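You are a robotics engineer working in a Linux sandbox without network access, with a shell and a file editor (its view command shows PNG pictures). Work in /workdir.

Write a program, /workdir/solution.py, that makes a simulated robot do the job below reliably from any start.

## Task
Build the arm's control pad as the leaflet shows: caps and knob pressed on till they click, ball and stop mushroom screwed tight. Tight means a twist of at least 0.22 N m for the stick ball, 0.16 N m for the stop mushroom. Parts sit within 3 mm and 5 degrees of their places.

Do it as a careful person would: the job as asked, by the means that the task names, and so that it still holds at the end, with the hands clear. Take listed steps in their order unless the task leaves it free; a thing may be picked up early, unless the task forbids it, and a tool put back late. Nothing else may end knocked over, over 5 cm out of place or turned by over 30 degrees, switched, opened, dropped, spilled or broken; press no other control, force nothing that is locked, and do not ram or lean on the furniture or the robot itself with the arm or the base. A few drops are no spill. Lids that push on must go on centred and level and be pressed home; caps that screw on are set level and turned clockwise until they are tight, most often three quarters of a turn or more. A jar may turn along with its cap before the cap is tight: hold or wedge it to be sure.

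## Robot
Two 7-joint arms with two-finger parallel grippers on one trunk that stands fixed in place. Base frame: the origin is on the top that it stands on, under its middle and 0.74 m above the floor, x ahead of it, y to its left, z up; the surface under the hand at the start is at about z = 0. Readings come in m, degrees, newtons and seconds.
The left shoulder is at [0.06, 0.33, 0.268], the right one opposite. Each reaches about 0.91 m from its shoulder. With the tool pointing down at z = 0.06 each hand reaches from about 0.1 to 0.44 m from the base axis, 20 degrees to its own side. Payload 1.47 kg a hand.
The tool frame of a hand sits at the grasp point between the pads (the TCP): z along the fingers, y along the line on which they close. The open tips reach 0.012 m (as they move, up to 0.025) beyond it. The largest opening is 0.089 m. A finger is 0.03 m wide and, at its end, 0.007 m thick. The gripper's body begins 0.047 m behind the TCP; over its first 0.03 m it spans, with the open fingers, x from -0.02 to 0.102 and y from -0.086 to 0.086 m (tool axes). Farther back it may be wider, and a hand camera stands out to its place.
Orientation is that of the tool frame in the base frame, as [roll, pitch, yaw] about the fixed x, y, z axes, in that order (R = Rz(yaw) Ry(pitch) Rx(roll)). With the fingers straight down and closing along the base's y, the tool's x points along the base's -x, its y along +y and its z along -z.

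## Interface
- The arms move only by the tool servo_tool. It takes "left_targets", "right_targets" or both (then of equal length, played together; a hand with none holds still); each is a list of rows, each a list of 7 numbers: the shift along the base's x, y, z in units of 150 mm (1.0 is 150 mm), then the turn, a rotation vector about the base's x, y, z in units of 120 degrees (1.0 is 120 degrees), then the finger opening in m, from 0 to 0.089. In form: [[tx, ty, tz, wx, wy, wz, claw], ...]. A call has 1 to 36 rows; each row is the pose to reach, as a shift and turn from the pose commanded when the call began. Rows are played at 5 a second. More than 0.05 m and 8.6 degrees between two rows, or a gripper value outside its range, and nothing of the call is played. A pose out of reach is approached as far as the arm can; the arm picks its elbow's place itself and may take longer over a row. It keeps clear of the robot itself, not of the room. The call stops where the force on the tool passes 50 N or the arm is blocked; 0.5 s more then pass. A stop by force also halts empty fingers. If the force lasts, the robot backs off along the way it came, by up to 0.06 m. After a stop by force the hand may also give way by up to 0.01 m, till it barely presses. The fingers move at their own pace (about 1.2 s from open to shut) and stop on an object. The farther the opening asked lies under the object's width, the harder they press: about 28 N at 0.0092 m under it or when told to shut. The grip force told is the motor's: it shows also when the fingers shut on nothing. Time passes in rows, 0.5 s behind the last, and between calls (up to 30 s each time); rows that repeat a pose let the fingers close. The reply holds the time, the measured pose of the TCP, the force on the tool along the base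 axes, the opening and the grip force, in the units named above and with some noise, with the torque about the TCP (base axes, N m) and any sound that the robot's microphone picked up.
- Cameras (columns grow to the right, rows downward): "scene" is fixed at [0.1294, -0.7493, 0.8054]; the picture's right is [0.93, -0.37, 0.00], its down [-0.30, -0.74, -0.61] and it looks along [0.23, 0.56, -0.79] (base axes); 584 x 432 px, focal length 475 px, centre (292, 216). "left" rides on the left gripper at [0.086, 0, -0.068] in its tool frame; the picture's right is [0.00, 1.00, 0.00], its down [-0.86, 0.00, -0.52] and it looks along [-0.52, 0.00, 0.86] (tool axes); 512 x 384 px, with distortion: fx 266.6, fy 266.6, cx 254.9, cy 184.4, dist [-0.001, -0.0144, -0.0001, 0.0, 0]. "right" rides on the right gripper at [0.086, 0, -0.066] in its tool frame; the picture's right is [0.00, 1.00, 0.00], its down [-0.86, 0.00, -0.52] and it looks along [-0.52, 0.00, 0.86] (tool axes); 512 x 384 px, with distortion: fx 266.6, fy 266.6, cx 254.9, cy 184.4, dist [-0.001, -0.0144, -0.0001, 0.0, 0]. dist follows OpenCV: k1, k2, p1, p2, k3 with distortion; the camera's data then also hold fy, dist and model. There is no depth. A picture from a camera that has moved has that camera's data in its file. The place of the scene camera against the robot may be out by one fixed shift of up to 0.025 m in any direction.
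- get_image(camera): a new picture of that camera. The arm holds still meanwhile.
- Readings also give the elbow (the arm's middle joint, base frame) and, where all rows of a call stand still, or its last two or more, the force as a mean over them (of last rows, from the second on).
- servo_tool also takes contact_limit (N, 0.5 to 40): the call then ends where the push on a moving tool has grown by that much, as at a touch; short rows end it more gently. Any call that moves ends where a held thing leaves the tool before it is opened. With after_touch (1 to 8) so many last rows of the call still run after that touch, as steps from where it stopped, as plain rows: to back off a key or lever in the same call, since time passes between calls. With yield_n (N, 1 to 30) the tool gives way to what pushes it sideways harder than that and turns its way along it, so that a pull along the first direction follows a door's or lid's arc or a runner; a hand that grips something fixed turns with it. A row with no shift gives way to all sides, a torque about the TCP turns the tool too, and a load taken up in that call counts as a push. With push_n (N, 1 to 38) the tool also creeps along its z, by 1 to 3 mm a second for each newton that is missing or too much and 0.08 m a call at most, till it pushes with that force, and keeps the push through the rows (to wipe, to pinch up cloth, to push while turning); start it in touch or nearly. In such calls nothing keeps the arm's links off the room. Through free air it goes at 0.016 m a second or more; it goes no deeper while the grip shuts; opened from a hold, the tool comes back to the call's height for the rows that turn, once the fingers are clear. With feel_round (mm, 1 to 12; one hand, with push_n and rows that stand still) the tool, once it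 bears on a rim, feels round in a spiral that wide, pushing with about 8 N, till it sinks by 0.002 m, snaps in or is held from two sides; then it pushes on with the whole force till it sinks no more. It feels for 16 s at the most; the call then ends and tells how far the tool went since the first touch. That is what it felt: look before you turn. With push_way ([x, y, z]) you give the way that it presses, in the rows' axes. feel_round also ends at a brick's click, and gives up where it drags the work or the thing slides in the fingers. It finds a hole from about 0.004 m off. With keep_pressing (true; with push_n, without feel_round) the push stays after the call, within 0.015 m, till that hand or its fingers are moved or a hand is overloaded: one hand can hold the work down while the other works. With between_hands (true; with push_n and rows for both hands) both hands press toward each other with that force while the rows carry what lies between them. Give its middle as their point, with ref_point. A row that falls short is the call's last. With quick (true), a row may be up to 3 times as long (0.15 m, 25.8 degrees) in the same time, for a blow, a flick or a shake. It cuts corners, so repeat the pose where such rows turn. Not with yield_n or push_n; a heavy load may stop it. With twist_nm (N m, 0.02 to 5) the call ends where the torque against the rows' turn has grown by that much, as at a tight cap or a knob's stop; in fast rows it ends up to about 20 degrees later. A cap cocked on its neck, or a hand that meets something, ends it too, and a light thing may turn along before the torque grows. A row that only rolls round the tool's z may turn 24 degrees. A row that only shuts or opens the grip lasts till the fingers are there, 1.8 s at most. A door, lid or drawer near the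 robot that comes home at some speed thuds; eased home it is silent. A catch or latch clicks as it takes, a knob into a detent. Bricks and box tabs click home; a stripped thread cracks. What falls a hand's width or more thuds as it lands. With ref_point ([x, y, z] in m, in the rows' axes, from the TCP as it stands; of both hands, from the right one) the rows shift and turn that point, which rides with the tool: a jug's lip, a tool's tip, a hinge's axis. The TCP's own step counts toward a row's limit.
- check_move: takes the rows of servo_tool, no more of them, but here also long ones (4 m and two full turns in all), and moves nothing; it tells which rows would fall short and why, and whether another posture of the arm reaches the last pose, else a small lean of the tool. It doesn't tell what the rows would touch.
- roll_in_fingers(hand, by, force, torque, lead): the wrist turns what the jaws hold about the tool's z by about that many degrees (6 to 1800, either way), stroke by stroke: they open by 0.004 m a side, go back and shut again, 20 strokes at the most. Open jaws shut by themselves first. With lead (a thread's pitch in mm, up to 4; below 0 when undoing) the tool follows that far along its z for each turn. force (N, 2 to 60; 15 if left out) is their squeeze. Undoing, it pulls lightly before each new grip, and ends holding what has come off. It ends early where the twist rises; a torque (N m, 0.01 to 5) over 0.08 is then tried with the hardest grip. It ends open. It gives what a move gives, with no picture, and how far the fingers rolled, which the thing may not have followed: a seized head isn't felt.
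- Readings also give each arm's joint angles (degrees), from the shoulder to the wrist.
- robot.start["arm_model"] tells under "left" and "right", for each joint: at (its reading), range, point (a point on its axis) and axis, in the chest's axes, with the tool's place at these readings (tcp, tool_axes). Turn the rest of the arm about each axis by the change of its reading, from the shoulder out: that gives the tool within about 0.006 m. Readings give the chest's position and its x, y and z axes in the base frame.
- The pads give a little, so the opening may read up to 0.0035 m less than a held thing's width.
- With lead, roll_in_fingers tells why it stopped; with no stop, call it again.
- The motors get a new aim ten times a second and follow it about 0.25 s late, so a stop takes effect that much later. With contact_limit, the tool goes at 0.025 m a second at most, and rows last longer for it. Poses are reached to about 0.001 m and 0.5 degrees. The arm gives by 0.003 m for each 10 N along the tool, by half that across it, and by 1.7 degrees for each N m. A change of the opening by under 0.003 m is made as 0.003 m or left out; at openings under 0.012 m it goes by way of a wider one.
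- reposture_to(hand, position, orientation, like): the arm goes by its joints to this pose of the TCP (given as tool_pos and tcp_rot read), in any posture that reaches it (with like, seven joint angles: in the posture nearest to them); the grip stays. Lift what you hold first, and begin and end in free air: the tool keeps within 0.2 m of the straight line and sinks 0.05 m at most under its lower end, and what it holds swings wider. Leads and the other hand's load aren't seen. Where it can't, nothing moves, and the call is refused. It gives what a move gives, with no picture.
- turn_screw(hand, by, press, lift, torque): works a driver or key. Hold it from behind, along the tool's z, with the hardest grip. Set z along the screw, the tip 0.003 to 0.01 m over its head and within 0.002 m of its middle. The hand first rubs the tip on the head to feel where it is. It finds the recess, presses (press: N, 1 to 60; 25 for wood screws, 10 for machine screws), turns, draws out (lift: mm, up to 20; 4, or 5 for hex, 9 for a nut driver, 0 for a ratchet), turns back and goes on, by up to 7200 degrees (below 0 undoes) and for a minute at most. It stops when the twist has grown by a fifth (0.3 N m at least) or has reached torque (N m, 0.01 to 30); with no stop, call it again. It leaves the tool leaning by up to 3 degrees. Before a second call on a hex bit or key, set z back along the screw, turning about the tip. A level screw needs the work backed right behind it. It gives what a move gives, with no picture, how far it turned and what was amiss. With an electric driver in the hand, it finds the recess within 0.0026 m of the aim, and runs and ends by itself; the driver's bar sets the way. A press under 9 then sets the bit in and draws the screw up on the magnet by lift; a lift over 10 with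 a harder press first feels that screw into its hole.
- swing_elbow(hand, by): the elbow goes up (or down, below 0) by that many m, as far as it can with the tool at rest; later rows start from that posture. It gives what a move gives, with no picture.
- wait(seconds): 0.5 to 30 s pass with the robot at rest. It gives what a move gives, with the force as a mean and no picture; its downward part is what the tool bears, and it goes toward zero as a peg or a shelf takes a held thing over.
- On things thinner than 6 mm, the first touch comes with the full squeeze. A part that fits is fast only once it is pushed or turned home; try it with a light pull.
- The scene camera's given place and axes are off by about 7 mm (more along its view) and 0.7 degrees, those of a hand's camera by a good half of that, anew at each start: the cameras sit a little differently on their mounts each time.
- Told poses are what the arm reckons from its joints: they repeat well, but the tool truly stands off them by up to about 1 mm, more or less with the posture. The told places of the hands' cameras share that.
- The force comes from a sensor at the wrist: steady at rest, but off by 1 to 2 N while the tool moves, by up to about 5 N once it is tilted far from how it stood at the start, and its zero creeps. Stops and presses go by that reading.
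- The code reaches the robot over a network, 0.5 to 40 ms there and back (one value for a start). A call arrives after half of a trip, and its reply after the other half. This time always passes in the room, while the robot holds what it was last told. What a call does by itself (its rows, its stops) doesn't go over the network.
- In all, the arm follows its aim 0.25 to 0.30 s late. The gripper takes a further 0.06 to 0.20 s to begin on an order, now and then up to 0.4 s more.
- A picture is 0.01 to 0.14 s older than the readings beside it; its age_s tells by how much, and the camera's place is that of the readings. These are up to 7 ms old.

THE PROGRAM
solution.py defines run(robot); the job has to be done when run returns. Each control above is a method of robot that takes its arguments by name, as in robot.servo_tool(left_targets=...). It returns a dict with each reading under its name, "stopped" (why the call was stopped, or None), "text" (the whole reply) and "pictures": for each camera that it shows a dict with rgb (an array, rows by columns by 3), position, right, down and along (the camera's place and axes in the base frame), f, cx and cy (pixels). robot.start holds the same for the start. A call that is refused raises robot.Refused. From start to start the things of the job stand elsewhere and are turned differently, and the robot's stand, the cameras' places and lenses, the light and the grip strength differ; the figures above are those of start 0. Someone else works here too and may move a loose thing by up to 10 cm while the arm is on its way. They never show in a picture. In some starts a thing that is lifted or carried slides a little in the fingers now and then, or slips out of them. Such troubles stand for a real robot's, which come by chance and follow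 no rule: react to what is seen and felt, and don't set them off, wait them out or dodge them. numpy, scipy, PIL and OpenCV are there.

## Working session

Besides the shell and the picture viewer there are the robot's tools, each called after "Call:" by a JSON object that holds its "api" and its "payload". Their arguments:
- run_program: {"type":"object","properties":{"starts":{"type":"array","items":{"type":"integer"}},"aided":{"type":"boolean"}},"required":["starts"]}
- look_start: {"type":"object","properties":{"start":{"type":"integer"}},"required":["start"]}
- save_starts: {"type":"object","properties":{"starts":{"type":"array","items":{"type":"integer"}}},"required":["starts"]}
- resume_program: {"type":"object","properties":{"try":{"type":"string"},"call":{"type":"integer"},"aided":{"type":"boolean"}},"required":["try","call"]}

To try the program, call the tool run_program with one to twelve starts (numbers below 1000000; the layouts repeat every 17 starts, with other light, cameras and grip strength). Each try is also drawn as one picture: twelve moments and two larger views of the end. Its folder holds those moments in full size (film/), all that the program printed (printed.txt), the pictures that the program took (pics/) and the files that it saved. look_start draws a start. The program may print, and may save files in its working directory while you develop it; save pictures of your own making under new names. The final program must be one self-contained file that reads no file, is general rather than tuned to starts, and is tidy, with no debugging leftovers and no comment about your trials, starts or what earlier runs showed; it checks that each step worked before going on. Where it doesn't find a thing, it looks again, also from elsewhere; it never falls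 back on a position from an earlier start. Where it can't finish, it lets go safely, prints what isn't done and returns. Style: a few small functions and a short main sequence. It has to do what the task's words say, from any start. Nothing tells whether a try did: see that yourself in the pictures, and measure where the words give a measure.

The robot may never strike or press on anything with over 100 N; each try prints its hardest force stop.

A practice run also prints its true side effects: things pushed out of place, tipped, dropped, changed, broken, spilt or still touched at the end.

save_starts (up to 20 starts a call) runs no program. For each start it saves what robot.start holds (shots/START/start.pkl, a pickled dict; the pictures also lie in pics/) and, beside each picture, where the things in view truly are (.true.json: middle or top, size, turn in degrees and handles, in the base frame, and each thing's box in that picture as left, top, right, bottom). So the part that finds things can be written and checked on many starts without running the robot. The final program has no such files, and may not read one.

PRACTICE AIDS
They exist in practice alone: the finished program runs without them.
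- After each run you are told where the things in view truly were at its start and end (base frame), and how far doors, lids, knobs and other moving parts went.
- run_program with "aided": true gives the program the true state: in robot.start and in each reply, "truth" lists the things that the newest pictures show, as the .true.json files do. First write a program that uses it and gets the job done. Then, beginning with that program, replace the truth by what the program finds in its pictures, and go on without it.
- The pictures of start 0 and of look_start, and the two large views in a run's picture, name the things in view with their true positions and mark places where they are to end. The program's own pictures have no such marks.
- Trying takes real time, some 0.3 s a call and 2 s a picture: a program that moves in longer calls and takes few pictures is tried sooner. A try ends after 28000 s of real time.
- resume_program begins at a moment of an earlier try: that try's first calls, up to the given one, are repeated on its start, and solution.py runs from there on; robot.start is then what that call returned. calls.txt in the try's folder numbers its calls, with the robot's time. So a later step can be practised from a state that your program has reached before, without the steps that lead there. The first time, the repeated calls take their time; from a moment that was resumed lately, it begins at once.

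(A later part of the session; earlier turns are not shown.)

```bash
cd /workdir; cat src/e_room.py src/f_parts.py
```

```text
# ---------------------------------------------------------------- keeping clear

def finger_points(opening):
    """Corners of both fingers, in the tool's axes."""
    corners = ((0, 0), (0, 7), (18, 11), (32, 11), (45, 17), (58, 28), (70, 42), (70, 0))
    return np.array([(x, side * (opening / 2 + out), tip_reach(opening) - back)
                     for x in (-15, 0, 15) for side in (-1, 1) for back, out in corners])


@lru_cache(None)
def hand_points(opening):
    """Points on the outside of the fingers, the gripper and its camera, in the tool's axes."""
    camera = [(x, y, z) for x in (60, 80, 102) for y in (-24, 0, 24) for z in (-47, -90)]
    body = [(*unit(angle) * radii, z) for angle in range(0, 360, 20)
            for z, radii in ((-47, (20, 50)), (-77, (38, 80)), (-120, (70, 60)), (-200, (70, 50)), (-290, (50, 50)))]
    return np.vstack([finger_points(opening), camera, body])


def swept(path, opening):
    """The hand's points along (point, axes) rows."""
    return np.vstack([point + hand_points(opening) @ axes.T for point, axes in path])


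def distance(points, pillars):
    """The least distance of the points from upright cylinders."""
    x, y, radius, height = np.transpose(pillars)
    return np.maximum(np.hypot(points[:, :1] - x, points[:, 1:2] - y) - radius, points[:, 2:] - height).min()


def spacing(points, balls):
    """The least distance of the points from balls."""
    return (cdist(points, balls[:, :3]) - balls[:, 3]).min()


class Bench:
    """What is known of the table."""

    def __init__(self, frame):
        self.frame, self.leaflet = frame, Frame(*frame.to_base([0, 180, 0])[:2], frame.yaw)
        self.done, self.parts = [], []  # the steps that are done, and the loose parts that stand upright
        self.unseen, self.doubted = [], []  # spots still to be looked at, and places where a part was not to be had
        self.blocked = []  # grips that failed, with their places
        self.stray, self.lost = None, []  # the kind and last place of a part that may have fallen, and kinds not found

    def wanted(self):
        return [kind for kind, _ in STEPS[len(self.done):]]

    def misses(self, kind):
        return sum(part.kind is kind for part in self.parts) < self.wanted().count(kind)

    def near_base(self):
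        return min(BASES.values(), key=lambda base: np.linalg.norm(base - self.frame[:2]))

    def spots(self, room):
        """Points on the table round the console, nearest first, that have this much room."""
        points = self.frame.to_base(grid((480, 330), 30.0).reshape(-1, 3))
        free = [point for point in points if min(self.clearance(point), distance(point[None], ROBOT_PILLARS)) >= room]
        return sorted(free, key=lambda point: np.linalg.norm(point[:2] - self.frame[:2]))

    def doubt(self, part):
        """Marks the table round a part as the next to be looked at. The second time, the part counts as stray."""
        if any(np.linalg.norm(place - part.place) < 20 for place in self.doubted):
            self.stray = part.kind, part.place
        near = [spot for spot in self.spots(15) if np.linalg.norm(spot[:2] - part.place) < 130]
        self.unseen = sorted(near, key=lambda spot: np.linalg.norm(spot[:2] - part.place)) + self.unseen
        self.doubted.append(part.place)

    def forget(self, part):
        self.parts = [other for other in self.parts if np.linalg.norm(other.place - part.place) > 12]

    def was_blocked(self, part, grip):
        return any(np.linalg.norm(place - part.place) < 10 and np.allclose(failed[:3], grip[:3], atol=2)
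                   for place, failed in self.blocked)

    def floor(self, points):
        """The height of the table or of the console's top under the points."""
        return TOP * (abs(self.frame.from_base(points)[..., :2]) < HALF).all(-1)

    def post(self, name, height=0.0):
        return self.frame.to_base([*POSTS[name], height])

    def posts(self):
        """The posts with all that goes on them, as x, y, radius and height."""
        return [(*self.post(name)[:2], *FULL[name]) for name in POSTS]

    def fittings(self):
        """The bare posts and the parts fitted so far, as x, y, radius and height, each with its colour."""
        bare = {(*self.post(name)[:2], radius, height): BLACK if radius > 10 else GREY
                for name in POSTS for radius, height in BARE[name]}
        return bare | {(*self.post(name)[:2], kind.radius, kind.home + kind.height): kind.colour
                       for kind, name in self.done}

    def loose(self, but=None):
        """The loose parts but for the one at a place, as x, y, radius and height, each with its colour."""
        return {(*part.place, part.kind.radius, part.kind.height): part.kind.colour for part in self.parts
                if but is None or np.linalg.norm(part.place - but) > 12}

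    def clearance(self, points, but=None, posts=None):
        """How far the points stay from all that stands on the table, and from the walls."""
        points = np.reshape(points, (-1, 3))
        u, v, z = self.frame.from_base(points).T
        console = np.max([abs(u) - HALF[0], abs(v) - HALF[1], z - TOP], axis=0)
        along, behind, _ = self.leaflet.from_base(points).T
        leaflet = np.max([abs(along) - 235, 0.59 * z - 0.81 * (behind + 4), z - 270], axis=0)
        shelf = np.max([u + 150, 310 - v, 380 - z], axis=0)
        pillars = [*(posts or self.posts()), *self.loose(but)]
        return min(console.min(), leaflet.min(), shelf.min(), 385 - v.max(), distance(points, pillars))


def room(arm, bench, postures, with_hand=True):
    """How far the arm stays from the room and from the rest of the robot in these postures."""
    other_hand = [(*arm.other.at - back * arm.other.axes[:, 2], 100) for back in (60, 140, 220)]
    balls = np.vstack([MAST, arm.other.chain.links(arm.other.joints), other_hand])
    links = np.vstack([arm.chain.links(joints) for joints in postures])
    least = min(bench.clearance(links[:, :3]), spacing(links[:, :3], balls)) - links[0, 3]
    if not with_hand or least < -10:
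        return least
    hand = swept([(points[-1], axes) for points, _, axes in map(arm.chain.forward, postures)], round(arm.gap))
    return min(least, bench.clearance(hand), distance(hand, ROBOT_PILLARS), spacing(hand, balls))


def between(stops, step):
    """The postures from the first stop through the others, with no joint turning by more than the step."""
    weights = np.array([1, 1, 1, 1, 1, 1, 0.25])
    legs = [np.linspace(last, first, int(max(abs(last - first) * weights) / step) + 1, endpoint=False)[::-1]
            for first, last in pairwise(stops) if max(abs(last - first)) > 0.01]
    return np.vstack(legs or stops[-1:])


def postures(arm, bench, goal, *further):
    """Joint angles with room at the goal, from which the further poses are in reach; the plainest first."""
    for swivel in (0, 30, -30, 55, -55):
        ends = [arm.chain.solve(pose, swivel) for pose in (goal, *further)]
        if any(joints is None for joints in ends):
            continue
        if min(room(arm, bench, ends[:1]), room(arm, bench, ends, with_hand=False)) > 3:
            yield ends[0]


def waypoints(arm, goal):
    """Postures by which a way may lead: over its ends, drawn in toward the base, and then anywhere between."""
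    ends, chance = (arm.pose(), goal), np.random.default_rng(0)
    for height, pose in product((230, 330, 420), ends):
        yield arm.chain.solve(pose._replace(height=height)) if height > pose.height else None
    for radius, height, pose in product((300, 200), (TRAVEL, 230, 330), ends):
        yield arm.chain.solve(Pose(radius, pose.azimuth, height, 180, 0))
    first, last = sorted(pose.azimuth for pose in ends)
    for _ in range(100):
        pose = Pose(*chance.uniform((130, first - 15, 110, 90, -25), (400, last + 15, 500, 270, 25)))
        yield arm.chain.solve(pose, chance.uniform(-70, 70))


def route(arm, bench, goal, posture):
    """Postures at which to stop on a clear way to the goal, or None. Ways grow from both ends till two meet."""
    def extended(ways, joints):
        ways = sorted((way + [joints] for way in ways), key=lambda way: len(between(way, 3)))
        return next((way for way in ways[:4] if room(arm, bench, between(way[-2:], 3)) >= least), None)

    least = min(14, room(arm, bench, [arm.joints]), room(arm, bench, [posture])) - 2
    outward, inward = [[arm.joints]], [[posture]]
    if way := extended(outward, posture):
        return between(way, 55)
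    for joints in waypoints(arm, goal):
        if joints is not None and room(arm, bench, [joints]) >= least:
            there, back = extended(outward, joints), extended(inward, joints)
            if there and back:
                return between(there + back[-2::-1], 55)
            outward += [there] if there else []
            inward += [back] if back else []
    return None


def travel(arm, bench, goal, *further):
    """Goes to the goal if there is a way, and tells whether there is."""
    for posture in islice(postures(arm, bench, goal, *further), 2):
        if (stops := route(arm, bench, goal, posture)) is not None:
            with suppress(arm.robot.Refused):
                for joints in stops[:-1]:
                    points, _, axes = arm.chain.forward(joints)
                    arm.swing(joints, points[-1], axes)
                arm.swing(posture, *goal.cartesian(arm.base))
                return True
    return False


def park(arm, bench):
    """Takes the hand high up, clear of the table and of the other arm."""
    ahead = bearing(bench.frame[:2] - arm.base)
    goals = (Pose(330, ahead + turn, 900, 180, -100) for turn in (0, -30, 30))
    if arm.at[2] < 700 and not any(travel(arm, bench, goal) for goal in goals):
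        raise Trouble(f"the {arm.side} arm cannot make way")


# ---------------------------------------------------------------- seeing parts

Part = namedtuple("Part", "kind place score")
AROUND = unit(np.arange(0, 360, 2.0)).T
WAYS = AROUND[::3]
WARM = [KNOB.colour, COLLAR.colour, CAPS["DROP"].colour]
# The tops of the pale parts: how bright they look (-1 to 1) at some radii.
PALE_TOPS = {SLEEVE: ((3.5, 6.3, 7, 9), (-1, 1, 1, 0)), CAPS["HOME"]: ((12.5, 15.5), (1, 0))}


def tint(rgb):
    """Red against green, green against blue, and some brightness. Its differences don't depend on the light."""
    return np.log(np.asarray(rgb, np.float32) + 12) @ np.float32([[1, 0, 0.12], [-1, 1, 0.12], [0, -1, 0.12]])


def cover(view, *bodies):
    """A mask of the pixels taken up by convex bodies, each given by points."""
    mask = np.zeros(view.rgb.shape[:2], np.float32)
    for points in bodies:
        pixels = view.project(points[(points - view.origin) @ view.axes[:, 2] > 15])
        if len(pixels):
            cv2.fillConvexPoly(mask, cv2.convexHull(np.round(pixels).astype(np.int32)), 1)
    return cv2.dilate(mask, np.ones((5, 5)))


def own_fingers(view):
    """A mask of the pixels that the fingers hide."""
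    points = finger_points(view.gap)
    return cover(view, *(view.tool + points[points[:, 1] * side > 0] @ view.tool_axes.T for side in (-1, 1)))


def circle(radius, height):
    return np.c_[radius * AROUND, np.full(len(AROUND), height)]


def outline(view, kind, foot):
    """Points of a part, from its foot, that lie on its outline, and the ways out of the part there, in pixels."""
    def extremes(points):
        pixels = view.project(foot + points)
        best = (pixels @ WAYS.T).argmax(0)
        return points[best], pixels[best]

    points, normals = [extremes(np.vstack([circle(*corner) for corner in kind.profile]))[0]], [WAYS]
    if kind.bore:
        ends = [extremes(circle(*corner)) for corner in kind.bore]
        for (rim, pixels), (_, other) in (ends, ends[::-1]):
            shown = (pixels @ WAYS.T <= (other * WAYS).sum(1)).all(1)
            points.append(rim[shown])
            normals.append(-WAYS[shown])
    return np.vstack(points), np.vstack(normals)


def edges(view, pixels, normals, reach):
    """Steps along each normal, and how sharply the colour changes at each of them. Hue counts more than shade."""
    steps = np.arange(-reach - 2, reach + 2.1, 0.5)
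    strip = view.sample(pixels[:, None] + steps[:, None] * normals[:, None])
    change = gaussian_filter1d(1.6 * strip - strip.mean(-1, keepdims=True), 1.5, axis=1, order=1)
    return steps[4:-4], np.linalg.norm(change, axis=-1)[:, 4:-4]


def common_offsets(sharp, normals, reach):
    """The offsets along the normals, and their weights, if the whole outline is shifted onto the sharpest edges."""
    shifts = grid((reach, reach), 0.5)[..., :2].reshape(-1, 2)
    shifts = shifts[np.linalg.norm(shifts, axis=1) <= reach]
    columns = np.round(2 * (shifts @ normals.T + reach)).astype(int)
    return normals @ shifts[np.sqrt(sharp)[np.arange(len(sharp)), columns].sum(1).argmax()], np.ones(len(sharp))


def own_offsets(steps, sharp):
    """The offset of the sharpest edge along each normal, and how sharp it is."""
    best = sharp[:, 1:-1].argmax(1) + 1
    before, peak, after = (sharp[np.arange(len(sharp)), best + k] for k in (-1, 0, 1))
    fraction = (before - after) / np.minimum(4 * (before - 2 * peak + after), -1e-6)
    return steps[best] + np.clip(fraction, -0.5, 0.5), peak


def fit_part(view, kind, foot, hidden, slack, spread):
    """Fits an upright part's outline to the picture, starting up to slack pixels off. Spread tells how
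    freely it may shift along x, y and z. Gives its foot and the share of the outline that was found."""
    def errors(x):
        off = ((view.project(foot + x[:3] + points) - pixels) * normals).sum(1) + x[3] - offsets
        return np.r_[off * weights, x / [*spread, 0.25] * 0.4]

    x, fit = np.zeros(4), None
    for reach in (slack, 2, 2):
        points, normals = outline(view, kind, foot + x[:3])
        pixels = view.project(foot + x[:3] + points)
        shown = view.inside(pixels, 3) & (view.sample(pixels[None], hidden)[0] < 0.5)
        if shown.mean() < 0.25:
            return foot, 0.0
        points, normals, pixels = points[shown], normals[shown], pixels[shown]
        steps, sharp = edges(view, pixels, normals, reach)
        if fit is None:
            offsets, weights = common_offsets(sharp, normals, reach)
        else:
            offsets, peak = own_offsets(steps, sharp)
            weights = np.minimum(peak / (np.median(peak) + 1e-6), 1)
        fit = least_squares(errors, x, loss="soft_l1", f_scale=0.25, xtol=1e-3)
        x = fit.x
    return foot + x[:3], np.mean((np.abs(fit.fun[:-4]) < 0.6 * weights) & (peak > 2))


def pillar(x, y, radius, height):
    """Points round an upright cylinder, from the table up or, for a tall one, from the console's top."""
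    return np.vstack([circle(radius, z) for z in np.linspace(0 if height < TOP else TOP, height, 5)]) + [x, y, 0]


def hidden_room(view, bench):
    """A mask of the fingers, the robot's feet and mast, the leaflet, and all that lies beyond the table."""
    leaflet = bench.leaflet.to_base([(u, 0.73 * z, z) for u in range(-210, 211, 20) for z in range(0, 271, 15)])
    mast = np.vstack([circle(radius, z) + [x, y, 0] for x, y, z, radius in MAST[:-1]])
    beyond = 1 - cover(view, bench.frame.to_base(grid((560, 360), 20.0).reshape(-1, 3)))
    feet = [pillar(*foot) for foot in ROBOT_PILLARS]
    return np.max([beyond, own_fingers(view), cover(view, leaflet, mast, *feet)], axis=0)


def hidden_table(view, bench):
    """A mask of all that is not the table or a loose part on it."""
    console = np.vstack([bench.frame.to_base(grid(HALF, 5.0).reshape(-1, 3) + [0, 0, z]) for z in (0, TOP)])
    return np.maximum(hidden_room(view, bench), cover(view, console, *(pillar(*post) for post in bench.posts())))


def sort_colours(view, table, colours):
    """For each pixel the nearest of the colours, judged against the table round it."""
    plain = np.where(table[..., None], view.rgb, np.median(view.rgb[table], axis=0)).astype(np.uint8)
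    light = cv2.resize(cv2.medianBlur(plain[::4, ::4].copy(), 31), plain.shape[1::-1])
    seen = tint(cv2.GaussianBlur(view.rgb, (0, 0), 0.7) * WOOD / (light + 1.0))
    shades = tint([np.multiply(colour, shade) + glare for colour in colours for shade, glare in looks(colour)])
    return ((shades ** 2).sum(1) - 2 * seen @ shades.T).argmin(-1) // 4


def looks(colour):
    """How much of a colour, and how much white with it, may be seen in shade and in glare."""
    if colour in (WOOD, GREY):
        return (0.62, 0), (0.8, 0), (1, 0), (1.2, 0)
    return ((0.8, 0), (0.9, 0), (1, 0), (1.2, 0)) if min(colour) > 100 else ((0.55, 0), (1, 0), (1.15, -10), (1, 40))


def on_plane(view, pixel, height):
    """The point on the table under where a pixel's ray crosses this height."""
    bent = np.reshape((pixel - view.centre) / view.focal, (1, 1, 2))
    ray = view.axes @ [*cv2.undistortPoints(bent, np.eye(3), np.array(view.dist, float)).ravel(), 1]
    return (view.origin + ray * (height - view.origin[2]) / min(ray[2], -1e-3)) * [1, 1, 0]


def coloured_patches(view, kind, mask):
    """Where parts of this kind would stand to make the patches of a mask."""
    for contour in cv2.findContours(np.uint8(mask), cv2.RETR_EXTERNAL, cv2.CHAIN_APPROX_SIMPLE)[0]:
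        patch = cv2.moments(cv2.convexHull(contour))
        if patch["m00"] > 60:
            foot = on_plane(view, np.array([patch["m10"], patch["m01"]]) / patch["m00"], kind.height / 2)
            rim = view.project(foot + outline(view, kind, foot)[0][:len(WAYS)])
            if 0.5 < patch["m00"] / (cv2.contourArea(np.float32(rim)) + 1) < 1.7:
                yield foot


def pale_tops(view):
    """Where the white cap and the sleeve may stand, each with a score.
    Their sides look like the table, so only their tops tell."""
    points = grid((320, 320), 1.0) + [*view.origin[:2], 20.5]
    pixels, found = view.project(points), {}
    pale = view.sample(pixels) @ np.float32([-0.3, 0.3, 1])
    for kind, (radii, shades) in PALE_TOPS.items():
        pattern = np.float32(np.interp(np.linalg.norm(grid([radii[-1] + 2] * 2, 1.0), axis=-1), radii, shades))
        score, strength = (cv2.matchTemplate(np.pad(pale, len(pattern) // 2), pattern, method)
                           for method in (cv2.TM_CCOEFF_NORMED, cv2.TM_CCOEFF))
        peaks = (score == cv2.dilate(score, np.ones((17, 17)))) & (score > 0.55)
        peaks &= strength > 8 * pattern.std() * pattern.size
        found[kind] = list(zip(points[peaks] * [1, 1, 0], score[peaks]))
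    return found


def judge(view, kind, foot, colours, hidden, pale_score=0):
    """The part that best fits the picture near this foot, with a score for its outline and its colour."""
    def share_of(classes, pixels):
        return view.sample(pixels[None], np.float32(having(colours, classes)))

    scale = view.focal[0] / np.linalg.norm(foot - view.origin)
    foot, share = fit_part(view, kind, foot, hidden, round(scale * (1 if pale_score else 4)) + 1, (20, 20, 0.5))
    middle = np.mean(kind.profile, axis=0)[1]
    place = on_plane(view, view.project(foot + middle * UP), middle)[:2]
    if kind is SLEEVE:
        alone = share_of([WOOD], view.project(foot + circle(14, kind.height))).mean() > 0.6
        return Part(kind, place, pale_score * alone)
    points, normals = outline(view, kind, foot)
    inner, outer = (share_of(alike(kind), view.project(foot + points) + off * scale * normals) for off in (-2, 4))
    tops = [colour for colour in alike(kind) if (colour == KNOB.colour) == (kind is KNOB)]
    top = share_of(tops, view.project(foot + circle(0.8 * kind.radius, min(kind.height - 2, 20)))).mean()
    score = np.sqrt(share * (pale_score or np.mean(inner * (1 - outer))))
    return Part(kind, place, score if top > (0.8 if pale_score else 0.25) else 0.0)


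def having(colours, classes):
    """A mask of the pixels that were sorted into one of these colours."""
    return np.isin(colours, [COLOURS.index(colour) for colour in classes])


def alike(kind):
    """The colours into which a part of this kind may be sorted."""
    return WARM if kind.colour in WARM else [kind.colour]


def see_kind(view, kind, colours, tops, hidden, due):
    """The parts of one kind in a view. One that is due at a place is also seen against the things behind it."""
    spots = tops.get(kind, ((foot, 0) for foot in coloured_patches(view, kind, having(colours, alike(kind)) > hidden)))
    for foot, pale_score in spots:
        if due and due.kind is kind and np.linalg.norm(foot[:2] - due.place) < 8:
            yield judge(view, kind, foot, colours, own_fingers(view), pale_score)
        elif np.linalg.norm(foot - view.origin) < 480 and in_sight(view, kind, foot, hidden):
            yield judge(view, kind, foot, colours, hidden, pale_score)
    if due and due.kind is kind and kind not in tops:
        yield judge(view, kind, np.r_[due.place, 0], colours, own_fingers(view))


def in_sight(view, kind, foot, hidden):
    pixels = view.project(foot + circle(kind.radius, kind.height))
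    return view.inside(pixels, 3).all() and view.sample(pixels[None], hidden).mean() < 0.1


def see_parts(view, bench, due=None):
    """The parts that stand on the table in this view. The bench remembers them, and where the view has looked."""
    hidden = hidden_table(view, bench)
    if hidden.mean() > 0.995:
        return []
    colours, tops = sort_colours(view, hidden < 0.5, COLOURS[:-1]), pale_tops(view)
    kinds = [kind for kind in KINDS if kind in bench.wanted()]
    seen = distinct(part for kind in kinds for part in see_kind(view, kind, colours, tops, hidden, due)
                    if part.score > 0.5 and distance(np.array([[*part.place, -50]]), ROBOT_PILLARS) > 8)
    fresh = [part._replace(score=part.score * 200 / np.linalg.norm([*part.place, 0] - view.origin)) for part in seen]
    bench.parts = distinct(fresh + [part._replace(score=0.9 * part.score) for part in bench.parts
                                    if part.kind in kinds])
    bench.unseen = [spot for spot in bench.unseen
                    if np.linalg.norm(spot - view.origin) > 380 or not in_sight(view, MUSHROOM, spot, hidden)]
    return seen


def distinct(parts):
    """The best of the parts that would overlap."""
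    kept = []
    for part in sorted(parts, key=lambda part: -part.score * (0.6 if part.kind is SLEEVE else 1)):
        if all(np.linalg.norm(part.place - other.place) > 0.9 * (part.kind.radius + other.kind.radius)
               for other in kept):
            kept.append(part)
    return kept
```

```bash
cd /workdir; cat src/g_find.py src/h_pick.py src/i_place.py
```

```text
# ---------------------------------------------------------------- finding the console

def viewing(arm, target, height, roll, lean=0):
    """The pose at this height, roll and lean in which the camera has the target before the fingers."""
    heading, (behind, above, _) = bearing(target[:2] - arm.base) + roll, turn_z(-lean) @ [86, 68, 0]
    ahead = np.tan(np.radians(21.8 + lean)) * (height + above - target[2])
    return arm.pose_at(np.r_[target[:2] + unit(heading) * (behind - ahead), height], roll, lean)


def look_at(arm, bench, target, stances):
    """A view of a point from the first height, roll and lean that the arm can take, or None."""
    park(arm.other, bench)
    arm.grip(WIDE)
    goals = (viewing(arm, target, *stance) for stance in stances)
    there = any(travel(arm, bench, goal._replace(radius=np.clip(goal.radius, 195, 620))) for goal in goals)
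    return arm.look() if there else None


def find_console(robot, arms):
    """The arm nearer to the console, and the bench with the console's rough place."""
    for roll in (180, 110, 250):
        for guess in guess_consoles(View(robot.get_image(camera="scene")["pictures"]["scene"])):
            bench = Bench(guess)
            arm = next(arm for arm in arms if arm.base is bench.near_base())
            with suppress(Trouble):
                park(arm.other, bench)
                if travel(arm, bench, viewing(arm, guess.to_base([0, 0, TOP]), 260, roll)):
                    bench.frame = locate_console(arm.look(), guess, least=3)
                    if bench.frame:
                        return arm, bench
    raise Hopeless("the console is not in sight")


def find_leaflet(views, frame, step=2.0):
    """The middle of the leaflet's foot: a straight edge behind the console at which the wood ends."""
    kernel = -np.sign(grid((212, 10), step)[..., 1])
    masks, found = [1 - own_fingers(view) for view in views], []
    for yaw in frame.yaw + np.arange(-12, 12.1, 1.0):
        points = Frame(*frame.to_base([0, 205, 0])[:2], yaw).to_base(grid((330, 70), step))
        total, count = np.zeros((2, *points.shape[:2]))
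        for view, mask in zip(views, masks):
            pixels = view.project(points)
            seen = view.inside(pixels) * view.sample(pixels, mask)
            total, count = total + seen * warmth(view.sample(pixels)), count + seen
        warm = (total + 0.01 * total.sum() / count.sum()) / (count + 0.01)
        warm = np.clip(warm, *np.percentile(warm, [20, 75]))
        score, shift = summit(cv2.matchTemplate(np.float32(warm), np.float32(kernel), cv2.TM_CCORR))
        found.append((score, Frame(*Frame(*points.mean((0, 1))[:2], yaw).to_base([*shift * step, 0])[:2], yaw)))
    return max(found)[1]


def calibrate(arm, bench):
    """Looks at the console from all round to learn how the hand's camera really sits."""
    views = []
    for roll, heights in zip((45, 135, 225, 315), cycle([(220, 130), (130, 220)])):
        for height in heights:
            if travel(arm, bench, viewing(arm, bench.frame.to_base([0, -15, TOP]), height, roll)):
                views.append(arm.look())
    bench.frame, arm.mount = fit_mount(views, bench.frame, arm.mount)
    bench.leaflet = find_leaflet([view.mounted(arm.mount) for view in views], bench.frame)
    bench.unseen = bench.spots(15)
    for view in views:
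        see_parts(view, bench)


def survey(robot, arms):
    """The arm that works on the console, and the bench with all that it has seen."""
    for _ in range(4):
        arm, bench = find_console(robot, arms)
        with suppress(Trouble):
            calibrate(arm, bench)
            return arm, bench
    raise Hopeless("the console's place cannot be measured")


def search(main, bench, kind):
    """A part of this kind that was seen, looking where no picture has shown the table yet if there is none."""
    for arm in (main, main.other) * 2:
        tried = []
        while not (parts := [part for part in bench.parts if part.kind is kind]):
            spots = [spot for spot in bench.unseen if np.linalg.norm(spot[:2] - arm.base) < 700
                     and all(np.linalg.norm(spot - done) > 80 for done in tried)]
            if not spots:
                break
            tried.append(spots[0])
            if view := look_at(arm, bench, spots[0], product([220], (180, 100, 260))):
                see_parts(view, bench)
        if parts:
            return parts[0]
        if arm is not main:
            bench.unseen = bench.spots(15)
    bench.stray = kind, bench.frame[:2]
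    raise (Hopeless if kind in bench.lost else Trouble)(f"no {kind.name} stands on the table")


# ---------------------------------------------------------------- taking a part

# A grip: the tool's roll and lean, how far off the fingers' middle the part is, and how much wider than it they open.
Grip = namedtuple("Grip", "roll lean shift spare")
# A part in the fingers: its foot in the tool's axes, the lean at which it is upright, and the opening that it leaves.
Held = namedtuple("Held", "kind foot lean gap")
SLANTS = ((0, 0), (10, 0), (0, 7), (15, 0), (10, 7), (20, 0), (15, 7), (25, 0), (25, -3), (20, 7), (25, 7),
          (30, 0), (30, -5))


def grip_pose(arm, kind, place, grip, rise=0.0):
    """The pose in which the fingers have a standing part between them, or so much higher along the fingers."""
    heading = unit(bearing(place - arm.base) + grip.roll)
    cos, sin = unit(grip.lean)
    back = tip_reach(kind.width) + rise / cos
    point = np.r_[place - heading * (back * sin + grip.shift), max(kind.tips, 2 + 15 * abs(sin)) + back * cos]
    aside = (bearing(place - arm.base) - bearing(point[:2] - arm.base) + 180) % 360 - 180
    return arm.pose_at(point, grip.roll + aside, grip.lean)


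def hover_pose(arm, kind, place, grip):
    return grip_pose(arm, kind, place, grip, TRAVEL - grip_pose(arm, kind, place, grip).height)


def hand_room(bench, points, but=None, posts=None):
    return min(bench.clearance(points, but, posts), distance(points, ROBOT_PILLARS), spacing(points, MAST))


def grip_room(arm, bench, kind, place, grip):
    """How far the hand stays from all other things while it takes a part in this way."""
    path = [grip_pose(arm, kind, place, grip, rise).cartesian(arm.base) for rise in (0, 15, 40)]
    return hand_room(bench, np.vstack([swept(path, kind.width + spare) for spare in (0, grip.spare)]), place)


def grips(arm, bench, part):
    """Ways to take a part, the best first. Close to the arm's base or to something tall the fingers have to lean."""
    def in_reach(grip):
        wrist, _ = grip_pose(arm, part.kind, part.place, grip).cartesian(arm.base, back=240)
        return nearest < np.linalg.norm(wrist[:2] - arm.base) < 700 and not bench.was_blocked(part, grip)

    for nearest, (lean, shift) in product((207, 165), SLANTS):
        if (15 + shift) * unit(lean)[1] > part.kind.height - 6.2:
            continue
        options = {Grip(roll, lean * way, shift * way, spare)
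                   for roll, way, spare in product(range(30, 331, 10), (1, -1), (22, 16, 10))}
        rooms = {grip: grip_room(arm, bench, part.kind, part.place, grip) for grip in options if in_reach(grip)}
        merits = {grip: min(free, 20) + 0.6 * grip.spare - 0.03 * abs(grip.roll - 180)
                  for grip, free in rooms.items() if free > 1.5}
        given = []
        for grip in sorted(merits, key=merits.get, reverse=True):
            if len(given) < 3 and all(abs(grip.roll - roll) > 45 for roll in given):
                given.append(grip.roll)
                yield grip


def hover(arm, bench, part):
    """Goes over a part with open fingers. Gives the grip that it is ready for, or None if the arm has none."""
    for grip in grips(arm, bench, part):
        park(arm.other, bench)
        if travel(arm, bench, *(make(arm, part.kind, part.place, grip) for make in (hover_pose, grip_pose))):
            arm.grip(part.kind.width + grip.spare)
            return grip
    return None


def seen_again(arm, bench, part, grip):
    """The part as the camera shows it now, provided that the grip still suits it."""
    bench.forget(part)
    there = [seen for seen in see_parts(arm.look(), bench, part) if np.linalg.norm(seen.place - part.place) < 10]
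    if not there or there[0].kind is not part.kind:
        bench.doubt(part)
        raise Trouble(f"the {part.kind.name} is not where it was seen")
    if grip_room(arm, bench, part.kind, there[0].place, grip) < 1:
        raise Trouble(f"something is in the way beside the {part.kind.name}")
    return there[0]


def take(arm, bench, part, grip):
    """Grips the part from the hovering pose, notes how it sits in the fingers, and lifts it."""
    kind = part.kind
    for rise, care in ((36, {}), (0, {"step": 4, "contact_limit": 5})):
        part = seen_again(arm, bench, part, grip)
        point, axes = grip_pose(arm, kind, part.place, grip, rise).cartesian(arm.base)
        if not arm.move(point, axes, **care) or np.linalg.norm(arm.at - point) > 3:
            bench.blocked.append((part.place, grip))
            raise Trouble(f"the fingers did not get down beside the {kind.name}")
    arm.grip(kind.width - 15)
    bench.forget(part)
    if abs(arm.gap - kind.width) > 3.5:
        arm.grip(kind.width + grip.spare)
        bench.doubt(part)
        raise Trouble(f"the fingers did not shut on the {kind.name}")
    arm.held = Held(kind, (np.r_[part.place, 0] - arm.at) @ arm.axes * [1, 0, 1], grip.lean, arm.gap)
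    lift(arm)


def lift(arm):
    """Takes the hand up to the height at which it travels: back along its fingers, unless they lean far."""
    way = arm.aim_axes[:, 2] / arm.aim_axes[2, 2] if arm.aim_axes[2, 2] < -0.85 else UP
    if arm.aim[2] < TRAVEL - 5 and not arm.shift((TRAVEL - arm.aim[2]) * way):
        raise Trouble(f"the {arm.side} hand was stopped on its way up ({arm.stopped})")


def comes_free(arm):
    """Pulls lightly at the gripped part. Lifts it if it follows, and tells whether it does."""
    start = arm.aim
    if not arm.shift(7 * UP, step=0.6, contact_limit=3.5):
        arm.move(start)
        return False
    arm.shift(30 * UP, step=3, contact_limit=5)
    lift(arm)
    return True


def let_go(arm, spare):
    kind, arm.held = arm.held.kind, None
    arm.grip(max(kind.width, arm.gap) + spare)


def foot_of(arm):
    return arm.at + arm.axes @ arm.held.foot


def last_leans(held):
    """The leans at which a part may be set down, the most upright first. The dust disc falls back if it is
    let go on its edge, so for it the hand leans further, though the camera then keeps it off the table."""
    limits = (-55, 62 if held.kind is DISC else 35), (-40, 25), (-20, 15)
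    return list(dict.fromkeys(min(max(held.lean, least), most) for least, most in limits))


def undersides(held, lean):
    """The heights of the hand's lowest point and of the held part's, from the TCP, at this lean."""
    up, (cos, sin) = -np.insert(unit(lean)[::-1], 1, 0), unit(held.lean - lean)
    part = held.foot @ up + min(height * cos - radius * abs(sin) for radius, height in held.kind.corners)
    points = hand_points(round(held.gap))
    return (points @ up - 8 * (points[:, 2] < -46)).min(), part


def free_spots(arm, bench):
    """Spots with room all round that this arm and the console's arm both reach with ease, the best first."""
    def cost(spot):
        way = np.linalg.norm(spot[:2] - arm.at[:2]) + np.linalg.norm(spot[:2] - bench.frame[:2])
        unknown = any(np.linalg.norm(spot - other) < 70 for other in bench.unseen)
        return way - 8 * min(bench.clearance(spot), 90) + 400 * unknown

    spots = [spot for spot in bench.spots(55) if spot[0] > 160 and bench.frame.from_base(spot)[1] > -240
             and min(np.linalg.norm(spot[:2] - base) for base in BASES.values()) > 240
             and max(np.linalg.norm(spot[:2] - base) for base in (arm.base, bench.near_base())) < 620]
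    return [spot[:2] for spot in sorted(spots, key=cost)]


def set_down(arm, bench):
    """Stands the held part on a free spot, as nearly upright as the hand can lean. Gives its kind and place."""
    rolls = arm.pose().roll, 180, 90, 270
    for lean, spot, roll in product(last_leans(arm.held), free_spots(arm, bench)[:30:2], rolls):
        low = arm.pose_at(np.r_[spot, -min(undersides(arm.held, lean))], roll, lean)
        points = swept([low.cartesian(arm.base, back) for back in range(0, 41, 10)], round(arm.gap + 16))
        if hand_room(bench, points) > 12 and travel(arm, bench, low._replace(height=TRAVEL), low):
            if arm.shift((low.height + 8 - TRAVEL) * UP, step=4, contact_limit=5):
                arm.shift((-14 if lean < 40 else -8) * UP, step=1.0, contact_limit=2.5)
            if arm.at[2] < low.height + 14:
                kind, place = arm.held.kind, foot_of(arm)[:2]
                let_go(arm, 16)
                lift(arm)
                return kind, place
            lift(arm)
    raise Trouble(f"there is no free spot for the {arm.held.kind.name}")


def take_any(main, bench, parts):
    """Takes the first of the parts for which one of the arms has a grip. Gives that arm."""
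    for part, arm in product(parts, (main, main.other)):
        if grip := hover(arm, bench, part):
            take(arm, bench, part, grip)
            return arm
    bench.forget(parts[0])
    bench.doubt(parts[0])
    raise Trouble(f"the {parts[0].kind.name} is out of reach")


def fetch(main, bench, kind):
    """Takes a part of this kind with the fingers straight down. If need be, the part
    is first brought to a better spot, or its neighbours are."""
    for _ in range(4):
        part = search(main, bench, kind)
        crowd = [other for other in bench.parts if 12 < np.linalg.norm(other.place - part.place) < 80]
        arm = take_any(main, bench, [part, *crowd])
        if arm is main and arm.held.kind is kind and arm.held.lean == 0 and abs(arm.held.foot[0]) < 3.5:
            return
        bench.parts.append(Part(*set_down(arm, bench), 0.5))
    raise Trouble(f"the {kind.name} cannot be taken from straight above")


# ---------------------------------------------------------------- fitting a part

def go_over(arm, bench, post):
    """Takes the hand over a post, with the camera toward the labels, and finds the console anew."""
    for _ in range(3):
        point = bench.post(post, TRAVEL)
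        heading = bench.frame.yaw + (0 if POSTS[post][0] >= 0 else 180)
        rolls = [(heading + turn - bearing(point[:2] - arm.base)) % 360 for turn in (0, 180)]
        goals = [arm.pose_at(point, roll) for roll in rolls if 20 < roll < 340]
        if not any(travel(arm, bench, goal, goal._replace(height=62)) for goal in goals):
            break
        view = arm.look()
        bench.frame = locate_console(view, bench.frame) or bench.frame
        if np.linalg.norm(bench.post(post, TRAVEL) - point) < 10:
            return view
    raise Trouble(f"the hand does not get over the {post} post")


def check_hold(arm, view):
    """Measures where the part sits in the fingers, and makes sure that it has not slid."""
    kind, foot, _, gap = arm.held
    due = view.tool + view.tool_axes @ foot
    foot, share = fit_part(view, kind, due, own_fingers(view), 8, (5, 5, 0.01))
    least, most = (0.2, 3.0) if kind is SLEEVE else (0.55, 1.6)
    if abs(arm.gap - gap) > 1.5 or share < least or np.linalg.norm(foot - due) > most:
        raise Trouble(f"the {kind.name} has moved in the fingers")
    if kind is not SLEEVE:
        arm.held = arm.held._replace(foot=(foot - view.tool) @ view.tool_axes)


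def slip_on(arm, bench, post):
    """Lowers the part onto its post till it rests there, with a few newtons and giving way to sideways pushes."""
    kind = arm.held.kind
    for rise in (9, 4, 1.2):
        arm.shift(bench.post(post, kind.rim + rise) - foot_of(arm))
    rest = arm.force
    for _ in range(16 + int(kind.rim - kind.seat) // 2):
        height, push = foot_of(arm)[2], arm.force - rest
        if height < kind.seat + 1:
            return
        if kind.seat + 4 < height < kind.rim - 3 and push[2] < 1:
            arm.shift((kind.seat + 2 - height) * UP, step=1.0, contact_limit=4)
        else:
            arm.shift([*0.2 * push[:2], np.clip((push[2] - 5) / 2.4, -1.5, 0.5)])
    raise Trouble(f"the {kind.name} does not go onto the {post} post")


def clicks(arm, force):
    """Pushes down with this force and eases off. Tells whether a click has been heard."""
    arm.hold(8, push_n=force)
    arm.shift(force / 2.4 * UP)
    arm.sync()
    return arm.clicked


def press(arm, kind):
    """Pushes the part home till it clicks: in the grip, and if that is too little, with the shut fingertips."""
    clicks(arm, 12)
    let_go(arm, 10)
    if not arm.clicked:
        arm.move(np.r_[arm.aim[:2], kind.seat + kind.height + tip_reach(0) + 4])
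        arm.grip(0)
        arm.shift(-10 * UP, step=1.0, contact_limit=3)
    return arm.clicked or any(clicks(arm, force) for force in (20, 25, 30))


def screw(arm):
    """Turns the part down its thread and tightens it. Tells whether it went in and bears the twist asked for."""
    kind, (pitch, tight) = arm.held.kind, THREADS[arm.held.kind]
    arm.held, arm.opening, height = None, kind.width + 12, arm.at[2]
    for _ in range(4):
        arm.note(arm.robot.roll_in_fingers(hand=arm.side, by=1800, force=15, torque=0.12, lead=pitch))
        arm.sync()
        if arm.at[2] > height + 2 or arm.gap < kind.width:
            break
        if "twist" in (arm.stopped or "") and twist(arm, kind, 1.45 * tight) > 1.1 * tight:
            return arm.rolled > 540
    return False


def twist(arm, kind, enough):
    """Turns on in small steps with the hardest grip. Gives the twist that the wrist felt at least twice."""
    arm.move(*arm.pose()._replace(roll=190, lean=0).cartesian(arm.base))
    rest, felt = arm.torque[2], [0, 0]
    arm.grip(kind.width - 15)
    while len(felt) < 20 and sorted(felt)[-2] < enough:
        arm.move(arm.aim, turn_z(-4) @ arm.aim_axes, twist_nm=5)
        felt.append(arm.torque[2] - rest)
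    arm.grip(kind.width + 12)
    return sorted(felt)[-2]


def fasten(arm):
    """Leaves the part fast on its post and lifts the hand. Tells whether the part clicked or got tight as it should."""
    kind, fast = arm.held.kind, True
    if kind in THREADS:
        fast = screw(arm)
    elif kind is KNOB or kind in CAPS.values():
        fast = press(arm, kind)
    else:
        let_go(arm, 10)
    lift(arm)
    return fast


def sits_on(arm, bench, kind, post):
    """Looks whether the part is on its post. The sleeve shows only as a bright rim before the dark disc."""
    view, due = go_over(arm, bench, post), bench.post(post, kind.home)
    if kind is SLEEVE:
        rim, disc = (np.percentile(view.sample(view.project(due + ring)[None]).mean(-1), 25)
                     for ring in (circle(7, 20.5), circle(16, -10)))
        return rim > 2.5 * disc
    foot, share = fit_part(view, kind, due, own_fingers(view), 6, (5, 5, 0.01))
    return share > 0.52 and np.linalg.norm(foot - due) < 3.5


def grip_on_post(arm, bench, kind, post):
    """Takes hold again of a part that sits on its post."""
    reach = kind.tips + tip_reach(kind.width)
    arm.grip(kind.width + 10)
    if not arm.move(bench.post(post, kind.seat + reach), step=4, contact_limit=5):
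        raise Trouble(f"the fingers did not get down beside the {kind.name}")
    arm.grip(kind.width - 15)
    arm.held = Held(kind, reach * UP, 0, arm.gap)
```

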